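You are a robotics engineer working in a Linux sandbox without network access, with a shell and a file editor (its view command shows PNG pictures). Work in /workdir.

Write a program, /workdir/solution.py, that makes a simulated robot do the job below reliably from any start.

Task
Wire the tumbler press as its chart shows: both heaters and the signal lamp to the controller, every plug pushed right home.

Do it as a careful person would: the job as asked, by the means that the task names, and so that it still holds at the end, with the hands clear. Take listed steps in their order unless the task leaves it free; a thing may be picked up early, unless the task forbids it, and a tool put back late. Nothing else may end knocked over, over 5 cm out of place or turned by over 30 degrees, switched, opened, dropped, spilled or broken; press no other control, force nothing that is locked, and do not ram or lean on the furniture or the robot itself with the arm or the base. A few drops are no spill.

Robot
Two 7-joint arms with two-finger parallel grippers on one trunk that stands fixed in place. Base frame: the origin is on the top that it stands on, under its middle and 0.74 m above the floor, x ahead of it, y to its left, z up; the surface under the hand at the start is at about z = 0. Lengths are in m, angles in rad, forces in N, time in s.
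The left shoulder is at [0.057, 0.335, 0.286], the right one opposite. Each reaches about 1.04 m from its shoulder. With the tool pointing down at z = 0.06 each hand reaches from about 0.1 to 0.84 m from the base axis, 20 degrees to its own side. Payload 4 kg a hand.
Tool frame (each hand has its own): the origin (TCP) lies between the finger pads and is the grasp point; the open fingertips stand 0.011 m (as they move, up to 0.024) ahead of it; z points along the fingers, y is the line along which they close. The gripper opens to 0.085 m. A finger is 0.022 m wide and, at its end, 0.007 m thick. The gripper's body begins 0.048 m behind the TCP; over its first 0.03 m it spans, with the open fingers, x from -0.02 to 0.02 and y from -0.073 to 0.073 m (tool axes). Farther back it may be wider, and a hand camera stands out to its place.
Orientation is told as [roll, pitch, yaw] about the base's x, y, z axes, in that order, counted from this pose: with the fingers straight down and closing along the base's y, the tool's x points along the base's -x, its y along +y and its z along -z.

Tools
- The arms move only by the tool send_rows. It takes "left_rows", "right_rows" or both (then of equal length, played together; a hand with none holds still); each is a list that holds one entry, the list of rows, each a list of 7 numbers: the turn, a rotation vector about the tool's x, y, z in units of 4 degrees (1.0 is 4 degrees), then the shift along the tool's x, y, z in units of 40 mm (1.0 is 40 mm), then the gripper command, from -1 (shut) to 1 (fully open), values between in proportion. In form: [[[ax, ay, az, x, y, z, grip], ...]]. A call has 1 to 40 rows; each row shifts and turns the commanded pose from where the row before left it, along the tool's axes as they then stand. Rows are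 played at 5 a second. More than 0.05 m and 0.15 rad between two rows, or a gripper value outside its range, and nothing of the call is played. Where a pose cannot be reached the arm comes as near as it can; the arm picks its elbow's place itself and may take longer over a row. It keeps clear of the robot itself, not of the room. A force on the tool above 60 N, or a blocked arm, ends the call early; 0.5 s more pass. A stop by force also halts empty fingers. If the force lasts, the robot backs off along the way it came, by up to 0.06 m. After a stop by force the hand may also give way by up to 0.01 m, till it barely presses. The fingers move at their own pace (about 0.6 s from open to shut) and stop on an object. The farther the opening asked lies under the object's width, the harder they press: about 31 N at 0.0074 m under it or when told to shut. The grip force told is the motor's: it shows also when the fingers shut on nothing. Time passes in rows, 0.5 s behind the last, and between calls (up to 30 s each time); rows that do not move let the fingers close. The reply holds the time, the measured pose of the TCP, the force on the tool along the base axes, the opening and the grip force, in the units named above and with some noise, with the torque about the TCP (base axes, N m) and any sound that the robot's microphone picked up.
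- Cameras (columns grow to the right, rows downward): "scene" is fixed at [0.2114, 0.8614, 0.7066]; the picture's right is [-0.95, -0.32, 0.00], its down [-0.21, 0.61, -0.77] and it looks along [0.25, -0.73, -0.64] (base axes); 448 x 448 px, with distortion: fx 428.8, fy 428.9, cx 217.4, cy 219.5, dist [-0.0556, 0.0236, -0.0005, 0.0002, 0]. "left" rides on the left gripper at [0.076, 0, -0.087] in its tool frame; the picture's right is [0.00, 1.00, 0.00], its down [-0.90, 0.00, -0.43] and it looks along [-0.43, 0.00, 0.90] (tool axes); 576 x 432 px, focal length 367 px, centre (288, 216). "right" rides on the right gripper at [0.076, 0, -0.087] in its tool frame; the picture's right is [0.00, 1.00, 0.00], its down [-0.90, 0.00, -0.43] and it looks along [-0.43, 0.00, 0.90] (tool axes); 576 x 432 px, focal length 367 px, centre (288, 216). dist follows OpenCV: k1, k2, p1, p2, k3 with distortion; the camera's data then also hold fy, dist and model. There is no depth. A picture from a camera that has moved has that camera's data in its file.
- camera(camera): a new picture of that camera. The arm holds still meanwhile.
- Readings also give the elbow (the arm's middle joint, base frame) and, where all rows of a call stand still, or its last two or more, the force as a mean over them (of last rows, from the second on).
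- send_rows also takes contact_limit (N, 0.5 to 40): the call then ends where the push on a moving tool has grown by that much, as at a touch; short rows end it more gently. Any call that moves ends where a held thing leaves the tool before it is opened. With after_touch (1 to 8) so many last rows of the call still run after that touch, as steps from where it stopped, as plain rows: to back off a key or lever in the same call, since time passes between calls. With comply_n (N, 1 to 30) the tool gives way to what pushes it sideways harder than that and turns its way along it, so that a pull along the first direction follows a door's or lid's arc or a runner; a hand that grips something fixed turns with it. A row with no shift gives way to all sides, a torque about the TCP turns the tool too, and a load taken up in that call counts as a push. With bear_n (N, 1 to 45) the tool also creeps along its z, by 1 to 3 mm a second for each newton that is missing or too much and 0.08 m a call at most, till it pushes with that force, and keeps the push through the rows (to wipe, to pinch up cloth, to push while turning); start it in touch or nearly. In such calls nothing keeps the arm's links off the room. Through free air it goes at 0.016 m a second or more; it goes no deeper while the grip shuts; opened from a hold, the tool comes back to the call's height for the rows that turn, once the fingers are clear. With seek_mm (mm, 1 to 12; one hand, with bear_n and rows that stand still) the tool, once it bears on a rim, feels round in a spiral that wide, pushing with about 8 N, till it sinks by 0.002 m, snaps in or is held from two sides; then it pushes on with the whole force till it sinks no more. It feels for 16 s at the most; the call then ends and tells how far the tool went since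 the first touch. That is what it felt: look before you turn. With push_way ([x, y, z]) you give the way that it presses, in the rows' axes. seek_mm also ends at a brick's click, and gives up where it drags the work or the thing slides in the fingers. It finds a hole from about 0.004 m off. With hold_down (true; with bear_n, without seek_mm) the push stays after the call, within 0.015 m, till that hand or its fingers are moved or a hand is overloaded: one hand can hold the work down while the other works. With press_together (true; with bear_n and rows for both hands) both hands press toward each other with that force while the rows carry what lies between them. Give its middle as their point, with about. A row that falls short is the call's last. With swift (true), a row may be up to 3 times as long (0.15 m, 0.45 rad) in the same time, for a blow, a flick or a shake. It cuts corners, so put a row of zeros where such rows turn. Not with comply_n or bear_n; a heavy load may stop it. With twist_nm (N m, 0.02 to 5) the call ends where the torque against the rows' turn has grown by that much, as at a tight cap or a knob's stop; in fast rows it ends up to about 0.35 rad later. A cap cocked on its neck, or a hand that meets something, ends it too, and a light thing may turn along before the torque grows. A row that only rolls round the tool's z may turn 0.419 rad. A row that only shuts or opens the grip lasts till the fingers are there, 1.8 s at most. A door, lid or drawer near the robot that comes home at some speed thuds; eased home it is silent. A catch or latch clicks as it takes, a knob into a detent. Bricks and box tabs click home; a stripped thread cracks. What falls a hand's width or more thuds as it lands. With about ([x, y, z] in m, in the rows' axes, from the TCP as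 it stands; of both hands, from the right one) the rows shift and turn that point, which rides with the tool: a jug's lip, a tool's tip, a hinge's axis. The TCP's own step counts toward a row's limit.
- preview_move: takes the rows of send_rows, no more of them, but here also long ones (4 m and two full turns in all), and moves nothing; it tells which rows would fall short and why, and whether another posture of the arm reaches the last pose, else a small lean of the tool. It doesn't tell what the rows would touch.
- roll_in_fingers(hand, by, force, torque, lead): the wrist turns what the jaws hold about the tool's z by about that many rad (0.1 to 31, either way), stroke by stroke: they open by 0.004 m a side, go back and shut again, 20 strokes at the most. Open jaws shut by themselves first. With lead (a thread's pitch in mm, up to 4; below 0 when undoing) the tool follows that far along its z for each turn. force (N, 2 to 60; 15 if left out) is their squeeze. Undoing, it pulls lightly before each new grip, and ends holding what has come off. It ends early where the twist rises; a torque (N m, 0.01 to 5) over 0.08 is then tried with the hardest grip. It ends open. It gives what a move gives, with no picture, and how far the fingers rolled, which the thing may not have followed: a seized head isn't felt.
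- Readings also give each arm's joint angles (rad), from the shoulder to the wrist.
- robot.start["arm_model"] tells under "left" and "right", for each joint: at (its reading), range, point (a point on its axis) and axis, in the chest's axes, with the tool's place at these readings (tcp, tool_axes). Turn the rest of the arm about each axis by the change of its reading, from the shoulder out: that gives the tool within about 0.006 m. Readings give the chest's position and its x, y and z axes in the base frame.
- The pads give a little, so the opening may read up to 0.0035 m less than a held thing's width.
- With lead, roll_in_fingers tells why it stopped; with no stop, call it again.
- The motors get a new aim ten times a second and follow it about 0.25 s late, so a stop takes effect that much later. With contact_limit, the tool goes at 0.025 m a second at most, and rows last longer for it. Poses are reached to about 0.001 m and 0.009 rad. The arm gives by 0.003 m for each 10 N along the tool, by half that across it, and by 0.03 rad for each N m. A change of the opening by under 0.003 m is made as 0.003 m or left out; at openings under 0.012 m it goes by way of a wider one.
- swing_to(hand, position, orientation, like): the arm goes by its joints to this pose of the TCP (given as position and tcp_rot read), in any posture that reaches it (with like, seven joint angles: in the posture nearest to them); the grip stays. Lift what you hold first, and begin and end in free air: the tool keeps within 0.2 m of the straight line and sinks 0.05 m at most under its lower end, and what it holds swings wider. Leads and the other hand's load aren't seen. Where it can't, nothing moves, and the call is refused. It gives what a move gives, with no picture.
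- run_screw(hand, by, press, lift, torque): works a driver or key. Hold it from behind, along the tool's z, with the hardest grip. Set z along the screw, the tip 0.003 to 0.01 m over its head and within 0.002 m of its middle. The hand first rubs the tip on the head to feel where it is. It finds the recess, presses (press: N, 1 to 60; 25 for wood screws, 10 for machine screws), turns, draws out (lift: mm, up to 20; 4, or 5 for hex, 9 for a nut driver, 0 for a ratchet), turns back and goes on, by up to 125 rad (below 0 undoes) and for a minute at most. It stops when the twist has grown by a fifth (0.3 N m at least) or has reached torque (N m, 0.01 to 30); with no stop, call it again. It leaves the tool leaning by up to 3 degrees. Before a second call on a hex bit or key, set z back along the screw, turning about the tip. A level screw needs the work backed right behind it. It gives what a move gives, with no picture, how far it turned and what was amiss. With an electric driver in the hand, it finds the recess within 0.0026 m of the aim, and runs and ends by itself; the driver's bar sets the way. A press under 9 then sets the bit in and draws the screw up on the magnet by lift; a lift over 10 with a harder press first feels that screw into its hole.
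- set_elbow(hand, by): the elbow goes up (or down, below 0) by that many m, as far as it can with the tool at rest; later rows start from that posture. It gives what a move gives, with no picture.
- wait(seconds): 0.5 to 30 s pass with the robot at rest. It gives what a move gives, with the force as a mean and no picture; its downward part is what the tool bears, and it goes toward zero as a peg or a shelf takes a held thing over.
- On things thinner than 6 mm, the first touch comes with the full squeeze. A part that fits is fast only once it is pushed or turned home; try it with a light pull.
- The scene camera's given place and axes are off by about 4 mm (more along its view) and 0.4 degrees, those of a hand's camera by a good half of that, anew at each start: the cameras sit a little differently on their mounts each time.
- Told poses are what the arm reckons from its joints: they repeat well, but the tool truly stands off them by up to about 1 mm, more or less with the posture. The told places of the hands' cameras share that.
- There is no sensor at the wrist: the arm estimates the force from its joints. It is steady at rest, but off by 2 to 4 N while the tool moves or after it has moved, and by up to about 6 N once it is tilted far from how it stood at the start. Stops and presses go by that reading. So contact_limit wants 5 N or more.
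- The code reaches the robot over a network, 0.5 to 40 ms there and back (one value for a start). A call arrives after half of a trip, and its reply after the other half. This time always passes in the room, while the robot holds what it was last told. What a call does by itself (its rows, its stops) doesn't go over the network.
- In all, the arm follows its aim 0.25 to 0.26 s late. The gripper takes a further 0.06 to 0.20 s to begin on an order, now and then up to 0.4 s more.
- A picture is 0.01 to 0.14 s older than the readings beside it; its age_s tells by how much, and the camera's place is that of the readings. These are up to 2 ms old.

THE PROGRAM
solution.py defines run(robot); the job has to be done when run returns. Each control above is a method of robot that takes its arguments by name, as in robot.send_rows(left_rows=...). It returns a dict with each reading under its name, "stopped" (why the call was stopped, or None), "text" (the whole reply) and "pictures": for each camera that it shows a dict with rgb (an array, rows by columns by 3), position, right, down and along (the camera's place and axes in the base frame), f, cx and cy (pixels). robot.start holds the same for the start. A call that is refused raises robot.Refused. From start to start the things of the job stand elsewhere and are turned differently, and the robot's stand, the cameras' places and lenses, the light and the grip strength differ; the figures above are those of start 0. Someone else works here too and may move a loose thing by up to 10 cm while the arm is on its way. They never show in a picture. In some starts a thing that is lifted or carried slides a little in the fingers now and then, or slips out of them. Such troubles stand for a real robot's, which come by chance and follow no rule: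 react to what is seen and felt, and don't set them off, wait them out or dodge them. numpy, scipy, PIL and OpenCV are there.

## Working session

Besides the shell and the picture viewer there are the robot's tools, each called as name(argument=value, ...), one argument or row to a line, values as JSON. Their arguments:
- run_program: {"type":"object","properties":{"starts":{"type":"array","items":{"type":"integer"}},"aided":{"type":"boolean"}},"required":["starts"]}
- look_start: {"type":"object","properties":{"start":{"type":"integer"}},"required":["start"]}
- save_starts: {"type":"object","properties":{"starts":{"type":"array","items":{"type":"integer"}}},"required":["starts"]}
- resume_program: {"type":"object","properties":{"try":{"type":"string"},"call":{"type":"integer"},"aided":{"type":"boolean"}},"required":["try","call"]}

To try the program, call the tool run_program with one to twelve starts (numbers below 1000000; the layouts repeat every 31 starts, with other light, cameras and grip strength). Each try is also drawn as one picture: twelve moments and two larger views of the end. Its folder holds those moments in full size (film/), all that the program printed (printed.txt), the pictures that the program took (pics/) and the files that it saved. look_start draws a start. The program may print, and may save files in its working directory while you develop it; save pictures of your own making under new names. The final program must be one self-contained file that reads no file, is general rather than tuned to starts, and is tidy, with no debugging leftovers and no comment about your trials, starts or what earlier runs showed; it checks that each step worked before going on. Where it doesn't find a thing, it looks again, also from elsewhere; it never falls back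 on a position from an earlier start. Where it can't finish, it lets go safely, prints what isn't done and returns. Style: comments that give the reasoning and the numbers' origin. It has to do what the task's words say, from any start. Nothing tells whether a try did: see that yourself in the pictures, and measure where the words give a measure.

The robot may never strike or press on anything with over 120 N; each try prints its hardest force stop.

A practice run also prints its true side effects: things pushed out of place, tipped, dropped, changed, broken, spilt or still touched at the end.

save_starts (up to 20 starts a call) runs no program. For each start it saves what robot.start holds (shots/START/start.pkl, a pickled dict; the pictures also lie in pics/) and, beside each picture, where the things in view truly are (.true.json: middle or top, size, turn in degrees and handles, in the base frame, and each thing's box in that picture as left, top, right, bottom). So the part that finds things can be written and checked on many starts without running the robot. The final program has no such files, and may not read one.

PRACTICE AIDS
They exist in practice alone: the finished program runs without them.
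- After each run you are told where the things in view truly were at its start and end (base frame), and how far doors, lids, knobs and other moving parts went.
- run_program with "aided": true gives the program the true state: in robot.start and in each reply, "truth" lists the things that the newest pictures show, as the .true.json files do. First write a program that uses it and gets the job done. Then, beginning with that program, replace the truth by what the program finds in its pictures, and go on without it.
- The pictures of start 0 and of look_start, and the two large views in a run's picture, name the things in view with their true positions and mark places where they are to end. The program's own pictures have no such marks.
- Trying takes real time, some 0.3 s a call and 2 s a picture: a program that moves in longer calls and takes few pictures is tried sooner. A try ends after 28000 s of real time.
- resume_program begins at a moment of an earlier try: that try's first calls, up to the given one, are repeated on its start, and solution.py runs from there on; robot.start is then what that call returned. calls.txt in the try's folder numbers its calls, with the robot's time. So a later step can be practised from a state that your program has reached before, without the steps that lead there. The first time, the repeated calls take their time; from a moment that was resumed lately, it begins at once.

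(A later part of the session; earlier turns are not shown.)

```bash
cd /workdir && wc -l src/*.py && cat src/p5_plan.py
```

```text
  361 src/p1_core.py
  209 src/p2_press.py
  263 src/p3_see.py
   74 src/p4_cables.py
  337 src/p5_plan.py
  158 src/p6_job.py
  357 src/p7_job.py
 1759 total


# ---------------------------------------------------------------------------
# Where the hand has room
# ---------------------------------------------------------------------------

HOVER = 0.035       # the hand comes straight down on things from this height


@lru_cache(maxsize=None)
def hand_points(opening):
    """Points on the hand's outside, a few millimetres apart along the fingers (tool frame)."""
    sections = finger_sections(opening)
    finger = np.concatenate([np.linspace(a, b, 5) for a, b in zip(sections, sections[1:])])
    finger = np.concatenate([finger, (finger[:, :2] + finger[:, 2:]) / 2], 1).reshape(-1, 3)
    wrist = [(radius * math.cos(a), radius * math.sin(a), z) for a in np.arange(12) * math.pi / 6
             for z, radius in ((-0.085, 0.04), (-0.115, 0.04), (-0.15, 0.047), (-0.2, 0.047),
                               (-0.25, 0.047), (-0.31, 0.055))]
    # The box at the gripper's front, the camera behind it and the wrist's vision module.
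    boxes = (((-0.056, -0.017, -0.115), (-0.03, 0.017, -0.073)),
             ((0.07, -0.025, -0.115), (0.105, 0.025, -0.075)),
             ((0.04, -0.047, -0.16), (0.085, 0.047, -0.125)))
    fittings = [grid(*np.linspace(low, high, 3).T).reshape(-1, 3) for low, high in boxes]
    return np.concatenate([finger, finger * [1, -1, 1], wrist, *fittings])


class Room:
    """Tells whether the arm can hold a pose without touching the press or seated plugs."""

    def __init__(self, arm, seated):
        self.arm, self.shoulder = arm, arm.shoulder
        # A seated plug counts with its boot and the first, stiff bit of cable.
        plugs = [[[0, s.y - s.kind.width / 2, SOCKET_Z - 0.008],
                  [BODY + BOOT + 0.008, s.y + s.kind.width / 2, SOCKET_Z + 0.008]] for s in seated]
        self.boxes = np.concatenate([BOXES, np.reshape(plugs, (-1, 2, 3))])
        self.cylinders = np.array([*CYLINDERS, (*arm.other_shoulder[:2], 0.056, 0.4)])

    def clearance(self, points):
        points = points[:, None]
        outside = np.maximum(np.maximum(self.boxes[:, 0] - points, points - self.boxes[:, 1]), 0)
        radial = np.linalg.norm(points[..., :2] - self.cylinders[:, :2], axis=-1) - self.cylinders[:, 2]
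        above = points[..., 2] - self.cylinders[:, 3]
        return min(np.linalg.norm(outside, axis=-1).min(),
                   np.hypot(np.maximum(radial, 0), np.maximum(above, 0)).min())

    def stretch(self, tool):
        """How far the wrist is from the shoulder. At 0.739 the arm is straight, and rests on the chart."""
        return np.linalg.norm(tool @ WRIST - self.shoulder)

    def leeway(self, tool):
        """How much nearer the wrist could come before the upper arm stands upright, where
        the shoulder may flip over."""
        return np.linalg.norm(tool @ WRIST - self.shoulder - UPPER_ARM * Z) - FOREARM

    def reaches(self, tool):
        """The last joint is at zero when the hand faces the shoulder; it turns 3.05
        either way, of which the elbow's posture may use up some."""
        x, y, _ = tool @ WRIST - self.shoulder
        twist = self.arm.angles(tool)[0] - self.arm.sign * math.pi - math.atan2(y, x)
        return self.stretch(tool) < 0.715 and abs(twist) < 2.5

    def free(self, tool, opening, margin=0.004):
        return self.clearance(tool @ hand_points(round(opening, 3))) > margin

    def allows(self, tool, opening, margin=0.004):
        return self.reaches(tool) and self.free(tool, opening, margin)

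    def admits(self, tool, opening, margin=0.004):
        """The hand can also come down on the pose from above."""
        return self.allows(tool, opening, margin) and self.allows(tool.shifted(HOVER * Z), opening, margin)

    def route(self, goal, level):
        """A way to goal with the TCP no lower than level in between: the first that keeps
        clear and within reach, of ways that lead ever farther from the press, nearer to its
        middle, and higher. The hand turns on the way across, or after it, or before it."""
        start = self.arm.pose
        opening = max(self.arm.opening, self.arm.read("grip_width"))
        longest = max(0.727, self.stretch(start) + 0.003)
        tightest = min(0.07, self.leeway(start) - 0.01, self.leeway(goal) - 0.01)

        def margin(pose):
            """Straight over the start and the goal, the room is what it is."""
            away = min(np.linalg.norm((pose.p - end.p)[:2]) for end in (start, goal))
            return np.interp(away, (0.02, 0.05), (0.0005, 0.01))

        for up, out, inward, turn in itertools.product((0, 0.06, 0.15, 0.3), (-1, 0.08, 0.11, 0.14),
                                                       (0, 0.06, 0.12), range(3)):
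            ends = [Pose([*pose.p[:2], max(pose.p[2], level + up)], pose.R) for pose in (start, goal)]
            first, last = (Pose(np.maximum(pose.p, [out, -1, 0]) - inward * np.sign(pose.p[1]) * Y, pose.R)
                           for pose in ends)
            midway = (first, Pose(last.p, first.R), Pose(first.p, last.R))[turn]
            way = [ends[0], first, midway, last, ends[1], goal]
            way = [b for a, b in zip([start] + way, way)
                   if b is goal or np.linalg.norm(a.p - b.p) > 0.002 or a.angle_to(b) > 0.01]
            if all(self.stretch(pose) < longest and self.leeway(pose) > tightest
                   and self.free(pose, opening, margin(pose))
                   for pose in self.arm.between(start, way, 0.015)):
                return way
        raise Trouble("there is no free way for the hand")


# ---------------------------------------------------------------------------
# Ways to take a plug, and poses to push it in or lay it down
# ---------------------------------------------------------------------------

SIDE_PLAY = 0.009       # the jaws' opening beyond the plug's width
END_OPENING = 0.039
PINCH_OPENING = 0.017
DIVIDE = -0.024         # between the sockets of heater A's leads and all the others


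@dataclass
class Grip:
    """A way to take hold. A plug is pushed in held deep by its "sides". One that lies
    too near the press or among cables for that is first moved to a clear place: by the
    very "tips" of the fingers, by its "ends", or dragged by its "cable".

    tool is the hand's pose in the plug's frame; for a drag, in the press frame. Costs
    are a rough count of risk: 0 for a sound grip in the open, over 10 for a desperate one.
    """
    by: str
    tool: Pose
    opening: float
    cost: float
    pull: np.ndarray = None


def held_pose(ahead, down, lean):
    """The pose, in the tool frame, of a plug that the pads hold by its sides."""
    return Pose([-ahead, 0, down], hand_axes(0, lean).T)


def fingertips_at(place, lowest, axes, opening):
    """The tool pose with the middle between the fingertips over place and the lowest
    corner of a tip at the height lowest."""
    corners = finger_sections(opening)[0]
    drop = (np.concatenate([corners, corners * [1, -1, 1]]) @ axes.T)[:, 2].min()
    middle = axes @ [0, 0, corners[0, 2]]
    return Pose([place[0] - middle[0], place[1] - middle[1], lowest - drop], axes)


def patch(along, across):
    """Points, 1 mm apart, of a rectangle and its mirror image on the plug's other side."""
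    one = grid(np.arange(*along, 0.001), np.arange(*across, 0.001), [0.0]).reshape(-1, 3)
    return np.concatenate([one, one * [1, -1, 1]])


def seat(room, socket, held, margin=0.001):
    """The tool pose with the held plug right home, or None if the arm cannot do it.
    A round plug may be rolled, which brings the wrist nearer to the shoulder."""
    opening = socket.kind.width + SIDE_PLAY
    for roll in (0, 0.17, -0.17, 0.35, -0.35, 0.5, -0.5) if socket.kind.round else (0,):
        tool = seated_pose(socket) @ Pose(R=turned(0, 0, roll)) @ held.inverse()
        if (room.free(tool, opening, margin)
                and room.allows(tool.shifted(0.02 * X), opening, margin + 0.002)
                and room.reaches(tool.shifted((0.01 + 4 * margin) * X))
                and (tool @ hand_points(round(opening, 3)))[:, 2].min() > 0.015):
            return tool
    return None


def stage(room, tool):
    """Where a plug is checked before it goes to its seat: over the table, with the hand
    upright so that the arm reaches, and clear of the other arm's column."""
    for inward in (0, 0.02, 0.04, 0.06):
        pose = Pose(tool.p + [0.085, -math.copysign(inward, tool.p[1]), 0.005], hand_axes(math.pi))
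        if room.allows(pose, 0.02, 0.015):
            break
    return pose


def rear_push(room, socket):
    """The tool pose with the pads' front edges on the rear face of a plug that is right home,
    down to 2.5 mm under its middle; or None."""
    for margin, lean in itertools.product((0.007, 0.003), (0.05, 0.1, 0.18, 0.25, 0.32)):
        axes = hand_axes(0, lean)
        edge = axes @ [-0.011, 0, FINGERTIP]
        tool = seat(room, socket, Pose([-BODY / 2, 0, -0.0025] - edge, axes).inverse(), margin)
        if tool:
            return tool
    return None


def covering(clutter, plug):
    """The cost of what lies across a plug. On the body it would be pinched along with it. A cable
    on the table most likely runs under the pin; a hanging one would be carried to the socket on it."""
    kind = plug.kind
    body = on_plan(clutter, plug.pose @ patch((-0.013, 0.0135), (0, kind.width / 2 - 0.001)))
    pin = on_plan(clutter, plug.pose @ patch((0.015, 0.015 + kind.pin), (0, kind.pin_width / 2 + 0.003)))
    return 12 * ramp((body > 0).mean(), 0.03, 0.08) + 2 * ((pin > 0).mean() > 0.15) + 9 * (pin.max() > 0.02)


def side_grip(room, clutter, socket, plug):
    """The best grip on the plug's sides from which it can be pushed in, or None."""
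    kind = plug.kind
    opening = kind.width + SIDE_PLAY
    swept = on_plan(clutter, plug.pose @ patch((-0.014, 0.0105), (kind.width / 2, opening / 2 + 0.009)))
    by, lowest, cost = "sides", 0.0013, covering(clutter, plug)
    if (swept > 0).sum() > 6:
        # The tips can stay above a cable if they still get under the plug's widest line.
        beside = np.sort(swept)[-5]
        if beside + 0.0007 < (kind.height / 2 - 0.0015 if kind.round else 0.007):
            by, lowest, cost = "tips", beside + 0.0007, cost + 3
        else:
            cost += 9 if beside < 0.006 else 14
    # Upright fingers hold best; a lean clears the heaters and, like a roll, adds reach.
    rolls = (0, 0.12, -0.12) if kind.round and by == "sides" else (0,)
    ways = itertools.product((0.1, 0.18, 0.25, 0.32, 0.4, 0.48, 0.56), rolls)
    for lean, roll in sorted(ways, key=lambda way: way[0] + 2 * abs(way[1])):
        # The pads end 5 mm short of the body's front, so that they stay off the press.
        tool = fingertips_at((-0.002, 0), lowest - 0.004 * abs(roll) - kind.height / 2,
                             hand_axes(0, lean, roll), opening)
        if room.admits(plug.pose @ tool, opening) and seat(room, socket, as_gripped(tool.inverse()), 0.004):
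            return Grip(by, tool, opening, cost + 8 * abs(roll) + 4 * max(lean - 0.3, 0))
    return None


def as_gripped(plug_in_tool):
    """Closing pads centre a plug and turn it parallel to themselves."""
    (x, _, z), axis = plug_in_tool.p, plug_in_tool.R[:, 0]
    return held_pose(-x, z, math.atan2(axis[2], -axis[0]))


def end_grip(room, clutter, plug):
    """The best grip on the plug's end faces, just over its pin and its boot, or None."""
    under_tips = on_plan(clutter, plug.pose @ patch((-0.028, 0.028), (0, 0.012)))
    cost = 5 + covering(clutter, plug) + 10 * ((under_tips > 0.006).sum() > 6)
    ways = itertools.product((1, -1), (0.1, 0.22, 0.34, 0.46, 0.58, -0.1, -0.3, -0.45),
                             (0, 0.005, -0.005))
    for side, lean, aside in sorted(ways, key=lambda way: abs(way[1] - 0.05) + 60 * abs(way[2])
                                    + 0.2 * way[0] * -plug.pose.R[1, 0]):
        tool = fingertips_at((0, aside), 0.001 - 0.011 * abs(lean),
                             hand_axes(side * math.pi / 2, lean), END_OPENING)
        if room.admits(plug.pose @ tool, END_OPENING, 0.002):
            return Grip("ends", tool, END_OPENING, cost)
    return None


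def crowding(clutter):
    """In plan, from 0 where a plug would lie clear to about 1 among other things."""
    return 2 * cv2.GaussianBlur(cv2.dilate(np.float32(clutter > 0), np.ones((5, 5))), (0, 0), 11)


def astray(socket, y):
    """How far y lies over among the other group's leads.

    The spans of heater A's two leads overlap, and so do those of the other three. Within a
    group, leads may be hooked round each other and still reach; across the groups they cannot.
    """
    return (y - DIVIDE) * np.sign(DIVIDE - socket.y)


def anchor(socket):
    """Where the cable of a seated plug begins to bend, in plan."""
    return np.array([BODY + BOOT + 0.015, socket.y])


def cable_drag(room, clutter, socket, course, caught, tethered):
    """The best way to pinch the cable and drag the plug to a clear place, or None.
    The pinch is beyond link number caught, so that the plug slides out from under there."""
    crowd = crowding(clutter)
    headings = np.arange(20) * math.pi / 10
    lengths = np.arange(1, 25)[:, None] * 0.01
    pulls = lengths[..., None] * np.column_stack([np.cos(headings), np.sin(headings)])
    body = course[0] + (course[0] - course[1]) * (BOOT + BODY / 2) / LINK
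    options = []
    for link in range(max(4, caught + 6), len(course) - (28 if tethered else 4), 2):
        along = course[link + 2] - course[link - 2]
        spot = Pose([*course[link], 0], turned(math.atan2(along[1], along[0])))
        if (on_plan(clutter, spot @ patch((-0.013, 0.013), (0, PINCH_OPENING / 2 + 0.01))) > 0).sum() > 4:
            continue
        # Each piece of a dragged cable follows the one before it.
        chain = np.vstack([course[link::-3], body])
        gaps = np.linalg.norm(np.diff(chain, axis=0), axis=1)
        chain, places = np.repeat(chain[:, None], len(headings), 1), []
        ends = course[link] + pulls
        for end in ends:
            chain[0] = end
            for i, gap in enumerate(gaps):
                trail = chain[i + 1] - chain[i]
                shortened = np.minimum(gap / np.linalg.norm(trail, axis=1, keepdims=True), 1)
                chain[i + 1] = chain[i] + trail * shortened
            places.append(chain[-1].copy())
        places = np.array(places)
        x, y = places[..., 0], places[..., 1]
        moved = np.linalg.norm(places - body, axis=-1)
        cost = (4 + 6 * on_plan(crowd, places) + 100 * np.maximum(abs(x - 0.135) - 0.06, 0)
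                + 150 * np.maximum(0.035 + (caught > 0) * (caught * LINK + 0.03) - moved, 0)
                + 50 * np.maximum(astray(socket, y) + 0.03, 0) + 3 * abs(y - socket.y)
                + 5 * lengths + 5 * link * LINK + 0.6 * np.cumsum(on_plan(crowd, ends), axis=0))
        cost[ends[..., 0] > TABLE_EDGE - 0.025] = np.inf
        if tethered:        # the bends at the seated plug and round the finger take up 70 mm
            cost[np.linalg.norm(ends - anchor(partner(socket)), axis=-1)
                 > CABLE_LENGTH - link * LINK - 0.07] = np.inf
        options += [(cost.flat[i], spot, np.r_[pulls.reshape(-1, 2)[i], 0])
                    for i in np.argsort(cost, None)[:12]]
    for cost, spot, pull in sorted(options, key=lambda option: option[0]):
        for lean, turn in itertools.product((0, 0.15, -0.15), (math.pi, 0)) if cost < 25 else ():
            tool = spot @ fingertips_at((0, 0), 0, hand_axes(turn, lean), PINCH_OPENING)
            if all(room.admits(tool.shifted(t * pull), PINCH_OPENING) for t in (0, 1, 0.33, 0.67)):
                return Grip("cable", tool, PINCH_OPENING, cost, pull)
    return None


def bow(socket, far_end):
    """How a cable will lie once its plug is seated: straight out, then round to its far end."""
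    t = np.linspace(0, 1, 50)[:, None]
    for depth in np.arange(0.14, 0.3, 0.01):
        line = ((1 - t) ** 3 * [BODY + BOOT, socket.y] + 3 * t * (1 - t) * [depth, socket.y]
                + t ** 3 * far_end)
        if np.linalg.norm(np.diff(line, axis=0), axis=1).sum() > CABLE_LENGTH - 0.02:
            break
    return line


def landing(room, clutter, socket, now, held, opening, tethered):
    """A clear place near now (the plug's pose) from which a side grip works: the tool's
    pose with the plug lying there, or None."""
    kind = socket.kind
    places = grid(np.arange(0.07, TABLE_EDGE - 0.04, 0.008), np.arange(-0.14, 0.141, 0.008) + now.p[1],
                  [kind.height / 2]).reshape(-1, 3)
    cost = (1.5 * on_plan(crowding(clutter), places) + 2 * np.linalg.norm((places - now.p)[:, :2], axis=1)
            + abs(places[:, 1] - socket.y) + 3 * np.maximum(astray(socket, places[:, 1]) + 0.02, 0))
    if tethered:
        cost[np.linalg.norm(places[:, :2] - anchor(partner(socket)), axis=1) > CABLE_LENGTH - 0.04] = np.inf
    # Turn the plug as little as possible, toward the press, so that its cable stays calm.
    way = np.sign(wrap(math.pi - now.heading))
    for i in np.argsort(cost)[:250]:
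        for turn in (0, 0.8, 1.2, 1.7) if np.isfinite(cost[i]) else ():
            tool = Pose(places[i], turned(now.heading + way * turn)) @ held.inverse()
            # It may come to rest a little nearer to the press, and its cable may turn it back.
            rests = (Pose(places[i] - 0.008 * X, turned(now.heading + way * kept))
                     for kept in {turn, max(turn - 0.5, 0)})
            if room.admits(tool, opening, 0.008) and all(side_grip(room, clutter, socket, Plug(kind, pose))
                                                         for pose in rests):
                return tool
    return None
```

```bash
cd /workdir && cat src/p6_job.py src/p7_job.py
```

```text
# ---------------------------------------------------------------------------
# What lies where, and what to do next
# ---------------------------------------------------------------------------

class Layout:
    """What is known of the plugs and cables. Each plug goes by the socket that it is for."""

    def __init__(self, arm):
        self.arm = arm
        self.seated = set()
        self.loose = {}
        self.courses = {}
        self.cables = None
        self.tries = Counter()
        # Leads of one colour are alike, so a plug is known by where it was last. At first
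        # each lead lies stretched out before its two sockets, its pins pointing outward.
        self.last_seen = {}
        for socket in SOCKETS:
            side = np.sign(socket.y - partner(socket).y)
            self.last_seen[socket] = Pose([0.12, socket.y + 0.1 * side, 0], turned(side * math.pi / 2))

    @property
    def room(self):
        return Room(self.arm, self.seated)

    def update(self, looks):
        """Take in a survey's views and the plugs found in each."""
        self.cables = Cables(looks)
        sightings = [(plug.fit - 0.6 * np.linalg.norm((plug.pose.p - view.picture.camera.p)[:2]), plug)
                     for view, plugs in looks for plug in plugs]
        courses = {}
        for _, plug in sorted(sightings, key=lambda sighting: -sighting[0]):
            if all(other.kind is not plug.kind or np.linalg.norm(other.pose.p - plug.pose.p) > 0.014
                   for other in courses):
                courses[plug] = self.cables.follow(plug)
        self.last_seen.update({socket: seated_pose(socket) for socket in self.seated})
        self.loose = {}
        for kind in KINDS:
            sockets = [s for s in SOCKETS if s.kind is kind and s not in self.seated]
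            found = [plug for plug in courses if plug.kind is kind]
            cost = np.reshape([self.mismatch(s, plug, courses[plug]) for s in sockets for plug in found],
                              (len(sockets), len(found)))
            for i, j in zip(*linear_sum_assignment(cost)):
                self.loose[sockets[i]] = found[j]
        self.last_seen.update({socket: plug.pose for socket, plug in self.loose.items()})
        self.courses = {socket: courses[plug] for socket, plug in self.loose.items()}
        for socket in self.seated:
            if partner(socket) not in self.loose:
                self.courses[socket] = self.cables.follow(Plug(socket.kind, seated_pose(socket)))
        # A plug that is seen nowhere can still be pulled into view by its cable.
        for socket in SOCKETS:
            if socket not in self.courses and partner(socket) in self.courses:
                self.courses[socket] = self.courses[partner(socket)][::-1]
        dbg_plugs(self, list(courses))  # DEV

    def mismatch(self, socket, plug, course):
        """How unlike a plug is to the one for this socket, as a distance. Being turned right
        round weighs 0.3 m, a poor fit up to half that; its cable should lead to the partner."""
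        last = self.last_seen[socket]
        return (np.linalg.norm(plug.pose.p - last.p) + 0.1 * abs(wrap(plug.pose.heading - last.heading))
                + 0.6 * max(0.7 - plug.fit, 0)
                + 0.7 * np.linalg.norm(course[-1] - self.last_seen[partner(socket)].p[:2]))

    def clutter(self, socket, links=15):
        """In plan, the height of all that lies about, but for this plug and its cable's first links."""
        cables = {kind: np.uint8(colour > 0.6) for kind, colour in self.cables.colour.items()}
        # A shadow beside a plug can pass for grey, so grey counts only along the lamp lead's course.
        lamp_lead = [plan_line(course[:-8]) for other, course in self.courses.items() if other.kind is LAMP]
        cables[LAMP] &= cv2.polylines(np.zeros_like(cables[LAMP]), lamp_lead, False, 1, 8)
        cv2.polylines(cables[socket.kind], [plan_line(self.courses[socket][:links])],
                      False, 0, round(socket.kind.cable / PLAN_PIXEL) + 6)
        height = np.max([kind.cable * cables[kind] for kind in KINDS], axis=0)
        for other in self.seated:       # these cables hang in the air for their first 55 mm
            hanging = np.linalg.norm(PLAN[..., :2] - anchor(other), axis=-1) < 0.04
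            height[hanging & (cv2.dilate(cables[other.kind], np.ones((7, 7))) > 0)] = SOCKET_Z
        for other, plug in self.loose.items():
            for part in ("body", "boot", "pin") if other is not socket else ("body",):
                points = plug.pose @ PARTS[plug.kind, part]
                outline = cv2.convexHull(plan_line(points))
                area = cv2.fillConvexPoly(np.zeros_like(cables[plug.kind]), outline, 1) > 0
                if other is socket:
                    # A cable of its own colour does not show on the body, only where it arrives.
                    solid = cv2.erode(cables[plug.kind], np.ones((2, 2)))
                    crossed = area & (cv2.dilate(solid, np.ones((13, 13))) > 0)
                    height[crossed] = np.maximum(height[crossed], plug.kind.cable)
                else:
                    height[area] = points[:, 2].max()
        return height

    def lying_on(self, socket):
        """The other leads that lie on this plug's cable, each with the last link that it crosses.
        The cable's far end stays put when the plug is carried, so it does not count."""
        course, found = self.courses[socket][:60], {}
        hidden = self.cables.beneath(socket.kind, course)
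        for other, theirs in self.courses.items():
            their_hidden = theirs[self.cables.beneath(other.kind, theirs)]
            for link in crossings(course, theirs) if other.lead != socket.lead else ():
                on_top = (not hidden[max(link - 2, 0):link + 4].any()
                          and (np.linalg.norm(their_hidden - course[link], axis=1) < 0.012).any())
                if not on_top:
                    found[other] = max(link + 1, found.get(other, 0))
        return found

    def direct_grips(self, socket, room):
        clutter, plug = self.clutter(socket), self.loose[socket]
        grips = side_grip(room, clutter, socket, plug), end_grip(room, clutter, plug)
        return [grip for grip in grips if grip]

    def harm(self, socket, within_reach):
        """What seating this plug would do to those still loose: its cable may fall on
        them or fence them in, and the plug itself may keep the hand from them."""
        line = bow(socket, self.courses[socket][-1])
        then = Room(self.arm, self.seated | {socket})
        harm = 0
        for other, plug in self.loose.items():
            if other.lead != socket.lead:
                harm += 5 * ramp(np.linalg.norm(line - plug.pose.p[:2], axis=1).min(), 0.045, 0.02)
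                harm += 8 * (astray(socket, other.y) > 0 and len(crossings(line, self.courses[other])) > 0)
            if (other is not socket and other in within_reach
                    and np.linalg.norm(plug.pose.p - [0.02, socket.y, 0]) < 0.13):
                harm += 12 * (not self.direct_grips(other, then))
        return harm

    def choose(self):
        """The socket to work on next and the way to take hold, or None if there is no way."""
        room = self.room
        direct = {socket: self.direct_grips(socket, room) for socket in self.loose}
        within_reach = {socket for socket, grips in direct.items() if grips}
        options = []
        for socket in (s for s in SOCKETS if s in self.courses and s not in self.seated):
            on_it = self.lying_on(socket)
            # Carried back over a lead that lies on its cable, a plug would hook the two together.
            caught = max((link for other, link in on_it.items() if astray(socket, other.y) > 0), default=0)
            grips = direct.get(socket, [])
            for grip in grips:
                grip.cost += (12 * (caught > 0) + any(other in self.loose for other in on_it)
                              + 2.5 * self.tries[socket, grip.by])
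            sound = any(grip.by == "sides" and grip.cost < 4 for grip in grips)
            x, y = self.courses[socket][0]
            if sound:
                grips = [grip for grip in grips if grip.by == "sides"]
            if not sound or astray(socket, y) > 0:
                drag = cable_drag(room, self.clutter(socket, None), socket, self.courses[socket],
                                  caught, partner(socket) in self.seated)
                if drag:
                    drag.cost += 2.5 * self.tries[socket, "cable"] + 6 * (socket not in self.loose)
                    grips.append(drag)
            for grip in grips:
                # Work from the press outward, and from the crowded middle toward the ends.
                cost = grip.cost + 12 * x + 8 * ramp(abs(y - 0.03), 0.05, 0.35)
                if grip.by == "sides":
                    cost += self.harm(socket, within_reach)
                if self.tries[socket, grip.by] < 5:
                    options.append((cost, socket, grip))
        dbg("options", " ".join(f"{tag(s)}{g.by[0].upper()}{g.cost:.0f}/{c:.1f}" for c, s, g in sorted(options, key=lambda o: o[0])))  # DEV
        return min(options, key=lambda option: option[0])[1:] if options else None


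# ---------------------------------------------------------------------------
# The job
# ---------------------------------------------------------------------------

TRAVEL_LEVEL = 0.11     # with the TCP this high, the fingertips pass over seated plugs
ASTRIDE = 0.03          # the opening with which the fingers come down round a seated plug's cable
SNAG = 10               # a carried plug is let be at this force: the reading is off by up to 6 N


class Job:
    """The steps that bring the plugs into their sockets."""

    def __init__(self, arm):
        self.arm = arm
        self.layout = Layout(arm)
        self.home = set()       # seated plugs that were heard to snap in, or felt to be home
        self.gone_over = False  # all plugs have been pressed again since the last one was moved
        self.held = None        # the pose, in the tool frame, of the plug in the fingers

    def travel(self, goal, wary=False):
        """Move with empty fingers; warily if a cable that they have let go may still cling to them."""
        arm = self.arm
        if arm.twisted:
            self.untwist()
        way = self.layout.room.route(goal, TRAVEL_LEVEL)
        stopped = wary and arm.move(*way, step=0.02, contact_limit=SNAG)
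        if stopped:
            raise Trouble(f"the hand did not get away: {stopped}")
        arm.go(*way[-1 if wary else 0:])
        arm.lift_elbow()

    def untwist(self):
        """Rise clear of the press and swing into a sound posture. At a joint's stop each
        call gets only a part of the way up."""
        arm = self.arm
        top = Pose([*arm.pose.p[:2], OVERHEAD + 0.01], arm.pose.R)
        for _ in range(20):
            arm.move(top, step=0.02, contact_limit=SNAG)
            if arm.pose.p[2] > OVERHEAD:
                return arm.swing_home()
        raise Trouble("the arm cannot get out of its posture")

    def give_way(self):
        """Yield to what holds the hand, and rise, so that a caught cable slides off the
        fingertips. A lead that is plugged in at both ends reaches no higher than 0.25."""
        arm = self.arm
        raised = arm.pose.shifted(np.clip(0.25 - arm.pose.p[2], 0, HOVER) * Z)
        yielding = raised.shifted(0.04 * arm.force * [1, 1, 0] / max(np.linalg.norm(arm.force), SNAG))
        arm.move(yielding if self.layout.room.free(yielding, arm.opening, 0.01) else raised,
                 step=0.01, contact_limit=SNAG)

    def view(self):
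        return View(self.arm.picture(), self.arm.other_shoulder, self.layout.seated)

    def survey(self):
        """Look over the table and the sockets. If a plug is missing, look again: beside the
        press's ends, which the fingers hide at first, and then from farther out."""
        arm, layout = self.arm, self.layout
        # The hand keeps 0.165 from the axis of the other arm's column.
        column = arm.other_shoulder[1]
        low, high = (max(-0.33, column + 0.165), 0.39) if column < 0 else (-0.33, min(0.39, column - 0.165))
        looks = []
        for x, z, lean, count in ((0.11, 0.35, -0.3, 4), (0.05, 0.39, -0.35, 2), (0.21, 0.3, -0.05, 5)):
            for y in np.linspace(low, high, count)[::-1 if arm.pose.p[1] > 0.03 else 1]:
                tool = arm.viewpoint((x, y, z), math.pi, lean)
                if layout.room.allows(tool, FULLY_OPEN, 0.02):
                    self.travel(tool, wary=not looks)
                    if arm.opening < FULLY_OPEN:        # open fingers hide the least
                        arm.grip(FULLY_OPEN)
                    view = self.view()
                    looks.append((view, [plug for kind in KINDS for plug in view.plugs(kind)]))
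            layout.update(looks)
            if len(layout.loose) + len(layout.seated) == len(SOCKETS):
                break
        # A cable may hide a plug, so a bad look only calls for a check by touch.
        for socket in layout.seated:
            nearest, _ = min(looks[:4], key=lambda look: abs(look[0].picture.camera.p[1] - socket.y))
            if layout.tries[socket, "rear"] < 3 and not nearest.looks_home(socket):
                self.home.discard(socket)

    # ----- moving plugs about

    def come_down(self, tool):
        """Lower the hand onto a pose from just above; returns how much too high it stopped."""
        arm = self.arm
        arm.go(tool.shifted(0.022 * Z))
        arm.settle(tool.shifted(0.022 * Z), 0.0007)
        arm.move(tool, step=0.005, contact_limit=6)
        dbg("down", (arm.pose.p - tool.p) * 1000, arm.force)  # DEV
        return arm.pose.p[2] - tool.p[2]

    def pick_up(self, socket, grip):
        """Take the plug and lift it."""
        arm, layout = self.arm, self.layout
        expected = layout.loose[socket]
        covered = covering(layout.clutter(socket), expected)
        self.travel((expected.pose @ grip.tool).shifted(HOVER * Z))
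        # A last look from close by: it is sharper, and someone may have moved a lead.
        view = self.view()
        plug = view.refind(expected)
        if plug is None:
            raise Trouble("the plug is not where it was seen")
        layout.loose[socket] = plug
        layout.cables.take_over(Cables([(view, list(layout.loose.values()))]), plug.pose.p)
        if layout.tries[socket, grip.by] == 1 and covering(layout.clutter(socket), plug) > covered + 8:
            raise Trouble("a cable lies across the plug")
        tool = plug.pose @ grip.tool
        dbg("hover", plug.pose.p, round(math.degrees(plug.pose.heading)), round(plug.fit, 2), tnear(plug.pose.p), "angles", arm.angles(tool))  # DEV
        if not layout.room.free(tool, grip.opening, 0.0005):
            raise Trouble("there is no room for the hand")
        if self.come_down(tool) > (0.005 if grip.by == "ends" else 0.0035):
            raise Trouble("a finger has come down on something")
        width = arm.grip(0)
        dbg("width", width, arm.read("finger_force"))  # DEV
        if abs(width - (BODY if grip.by == "ends" else plug.kind.width)) > 0.0012:
            raise Trouble(f"the fingers closed to {width * 1000:.1f} mm")
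        held = arm.pose.inverse() @ plug.pose
        self.held = held.shifted(-held.p[1] * Y) if grip.by == "ends" else as_gripped(held)
        _S["extra"] = dict(kind=plug.kind.name, held=(self.held.p, self.held.R), ends=grip.by == "ends")  # DEV

    def carry(self, goal, level=0):
        """Move with a plug in the fingers; stop if its cable snags, and check that it is still there."""
        arm = self.arm
        width = arm.read("grip_width")
        stopped = arm.move(*self.layout.room.route(goal, level), step=0.02, contact_limit=SNAG)
        if stopped or arm.read("grip_width") < width - 0.003:
            raise Trouble(f"carrying ended early: {stopped or 'the plug has slipped out'}")
        arm.lift_elbow()

    def lay_down(self, socket, opening):
        """Put the held plug on the table in a clear place and let go of it."""
        arm, layout = self.arm, self.layout
        tool = landing(layout.room, layout.clutter(socket), socket, arm.pose @ self.held, self.held,
                       opening, partner(socket) in layout.seated)
        if tool is None:
            raise Trouble("there is no clear place for the plug")
        dbg("landing", (tool @ self.held).p, round(math.degrees((tool @ self.held).heading)))  # DEV
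        self.carry(tool.shifted(0.01 * Z), level=tool.p[2] + 0.035)
        arm.move(tool.shifted(-0.001 * Z), step=0.004, contact_limit=5)
        self.release(socket, opening)

    def release(self, socket, opening):
        """Open the fingers and lift them clear."""
        if self.held:
            self.layout.last_seen[socket] = self.arm.pose @ self.held
        self.arm.grip(opening)
        self.held = None
        self.arm.move(self.arm.pose.shifted(HOVER * Z), step=0.015, contact_limit=SNAG)

    def drag(self, socket, grip):
        """Pinch the cable against the table, and pull so that the plug slides after it."""
        arm = self.arm
        self.travel(grip.tool.shifted(HOVER * Z))
        if not self.view().on_cable(socket.kind, grip.tool @ (FINGERTIP * Z)):
            raise Trouble("the cable is not where it was seen")
        if self.come_down(grip.tool.shifted(-0.003 * Z)) > 0.0055:
            raise Trouble("a finger has come down on something")
        width = arm.grip(0)
        dbg("pinch", grip.tool.p, grip.pull, width)  # DEV
        if width > socket.kind.cable + 0.002:
            raise Trouble(f"the fingers closed to {width * 1000:.1f} mm")
        lifted = arm.pose.shifted(0.007 * Z)
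        stopped = arm.move(lifted, lifted.shifted(grip.pull), step=0.02, contact_limit=SNAG)
        self.layout.last_seen[socket] = self.layout.last_seen[socket].shifted(0.7 * (arm.pose.p - lifted.p))
        # The cable may have folded round a finger, and would clasp it: back out of the fold.
        back = -0.012 * grip.pull / np.linalg.norm(grip.pull)
        arm.move(arm.pose.shifted(back), contact_limit=SNAG)
        arm.grip(grip.opening)
        arm.move(arm.pose.shifted(back), contact_limit=SNAG)
        if stopped:
            raise Trouble(f"dragging ended early: {stopped}")
        self.release(socket, grip.opening)

    # ----- plugging in

    def feel(self, distance, limit):
        """Go toward the press until the force has grown by limit; returns how far."""
        arm, start = self.arm, self.arm.pose
        arm.move(start.shifted(-distance * X), step=0.002, contact_limit=limit)
        dbg("feel", limit, "went", round((start.p[0] - arm.pose.p[0]) * 1000, 1), bool(arm.readings["stopped"]), ((arm.pose.p - start.p) * 1000)[1:].round(1))  # DEV
        return start.p[0] - arm.pose.p[0]

    def push(self, end):
        """Push firmly toward the press, till a snap is heard or the TCP has got to x = end.

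        Under load the arm rides up and tips, which jams a pin. So the push grows in steps
        of about 4 N, each of which also brings the hand back onto its line; the line itself
        gives way to side forces beyond the 3 N that the reading may be off by. Plugs snap
        at 15 to 21 N.
        """
        arm = self.arm
        line, unloaded, aim = arm.pose, arm.force, arm.pose
        for _ in range(10):
            force = arm.force - unloaded
            if force[0] > (14 if arm.snapped or arm.pose.p[0] < end else 27):
                break
            excess = np.sign(force) * np.maximum(abs(force) - 3, 0)
            line = Pose([arm.pose.p[0] - 0.003, *(line.p + 0.0002 * excess)[1:]], line.R)
            step = arm.pose.inverse() @ line
            aim = aim @ step
            if arm.play([arm.row(step), arm.row()]):
                return
            _S.setdefault("push", []).append(f"{(arm.pose.p[0] - end) * 1000:.1f}:{arm.force[0]:.0f}" + "!" * ("snap" in arm.readings["text"]))  # DEV
        dbg("push", " ".join(_S.pop("push", [])), arm.force.round(1), (arm.pose.p[1:] * 1000).round(1))  # DEV
        # The aim has run ahead of the hand, which would spring on when it opens.
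        arm.play([arm.row(aim.inverse() @ arm.pose), arm.row()])

    def look_in_hand(self, kind):
        held = self.view().held(kind, self.held)
        if held is None:
            raise Trouble("the plug does not show in the fingers")
        self.held = held
        dbg("staged", (self.arm.pose @ held @ [(kind.pin - BOOT) / 2, 0, 0]), tnear((self.arm.pose @ held).p))  # DEV

    def seat_held(self, socket):
        tool = seat(self.layout.room, socket, self.held)
        # A plug whose axis is not 2.5 mm above the pads' lowest corner slips out under the push.
        bite = -(self.held.inverse() @ finger_sections(0)[0])[:, 2].min()
        if tool is None or bite < 0.0025:
            dbg("bad seat", tool is None, bite)  # DEV
            raise Trouble("the plug sits badly in the fingers")
        return tool

    def plug_in(self, socket):
        """Bring the held plug before its socket, find the hole and push it in."""
        arm, kind = self.arm, socket.kind
        check = stage(self.layout.room, self.seat_held(socket))
        self.carry(check, level=check.p[2] + 0.017)
        # A socket takes a pin from 3 mm off. The plug's height in the fingers is least sure.
        for rise in (0, -0.003, 0.003):
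            self.look_in_hand(kind)
            tool = self.seat_held(socket)
            before = tool.shifted([kind.pin + 0.004, 0, rise])
            self.carry(before)
            arm.settle(before)
            arm.snapped = False
            # The plate, 4 mm away, stops a harder push as well; in the hole it gets on by millimetres.
            first, second = self.feel(0.014, 5), self.feel(kind.pin + 0.008, 12)
            if second > 0.0018 or first + second > 0.008 or arm.snapped:
                break
            self.carry(before)
            self.carry(check)
        else:
            raise Trouble("the pin did not find its hole")
        self.push(tool.p[0] - 0.003)
        if arm.snapped:
            self.home.add(socket)
        else:
            # The plug has slid in the fingers. It may be let go if it is far enough in to stay.
            self.look_in_hand(kind)
            if (arm.pose @ self.held @ [BODY / 2 + kind.pin, 0, 0])[0] > -0.003:
                raise Trouble("the pin did not go in")
        self.layout.seated.add(socket)
        self.release(socket, kind.width + SIDE_PLAY)

    def press_home(self, socket):
        """Push a plug by its rear face, the fingertips astride its boot. Unlike a grip on its
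        sides this cannot slip, so where the hand stops tells how deep the plug is."""
        arm, layout, kind = self.arm, self.layout, socket.kind
        tool = rear_push(Room(arm, layout.seated - {socket}), socket)
        if tool is None:
            raise Trouble("the arm cannot get behind the plug")
        behind = tool.shifted((kind.pin + 0.002) * X)
        self.travel(behind.shifted(HOVER * Z))
        arm.move(behind, step=0.005, contact_limit=6)
        arm.settle(behind, 0.0007)
        arm.grip(0.009)
        arm.snapped = False
        self.feel(kind.pin + 0.008, 8)
        if arm.pose.p[0] < tool.p[0] - 0.004:
            layout.seated.remove(socket)
            layout.tries[socket, "rear"] = 0
            raise Trouble("the plug has come out")
        self.push(tool.p[0] + 0.0003)
        dbg("pressed to", (arm.pose.p - tool.p) * 1000)  # DEV
        if not arm.snapped and arm.pose.p[0] > tool.p[0] + 0.0015:
            raise Trouble("the plug does not go right home")
        self.home.add(socket)
        self.release(socket, ASTRIDE)

    # ----- the whole

    def let_go(self, socket, opening):
        """After trouble: lay down what the fingers hold, and get the hand up and clear."""
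        arm = self.arm
        if self.held and arm.grip(0) > 0.008:
            try:
                if arm.pose.p[2] > 0.045 and arm.pose.p[0] < 0.06:      # out of the socket first
                    self.carry(arm.pose.shifted(0.025 * X))
                return self.lay_down(socket, opening)
            except Trouble as trouble:
                print(f"{socket.name}: {trouble}")
                arm.move(arm.pose.shifted(-(arm.pose @ self.held).p[2] * Z), step=0.005, contact_limit=6)
        self.release(socket, opening)

    def attempt(self, socket, grip):
        """Take one step with a plug. However it goes, the hand ends empty and lifted."""
        dbg("=====", tag(socket), grip.by, round(grip.cost, 1))  # DEV
        self.layout.tries[socket, grip.by] += 1
        try:
            self.arm.grip(grip.opening)
            if grip.by == "rear":
                self.press_home(socket)
            elif grip.by == "cable":
                self.drag(socket, grip)
            else:
                self.pick_up(socket, grip)
                if grip.by == "sides":
                    self.plug_in(socket)
                else:
                    self.lay_down(socket, grip.opening)
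        except Trouble as trouble:
            print(f"{socket.name}: {trouble}")
            self.let_go(socket, grip.opening)

    def step(self):
        """Do what the last survey calls for; False if there is nothing more to be done."""
        layout = self.layout
        if not any(layout.tries[socket, "rear"] < 4 for socket in layout.seated - self.home):
            choice = layout.choose()
            if choice:
                self.attempt(*choice)
                self.gone_over = False
                return True
            if self.gone_over:
                return False
            # A tug on a cable can draw a plug out by 2 mm without a sound: press them all again.
            self.gone_over = True
            self.home.clear()
        for socket in SOCKETS:
            if socket in layout.seated - self.home:
                self.attempt(socket, Grip("rear", None, ASTRIDE, 0))
        return True

    def work(self):
        for _ in range(80):     # ten plugs take some 15 steps
            try:
                self.survey()
                if not self.step():
                    return
            except Trouble as trouble:
                print(trouble)
                self.give_way()


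def run(robot):
    home = set()
    try:
        job = Job(find_press(robot))
        home = job.home
        job.work()
    except Trouble as trouble:
        print(trouble)
    missing = [socket.name for socket in SOCKETS if socket not in home]
    print("Not done: " + ", ".join(missing) if missing else "All ten plugs are home.")
```

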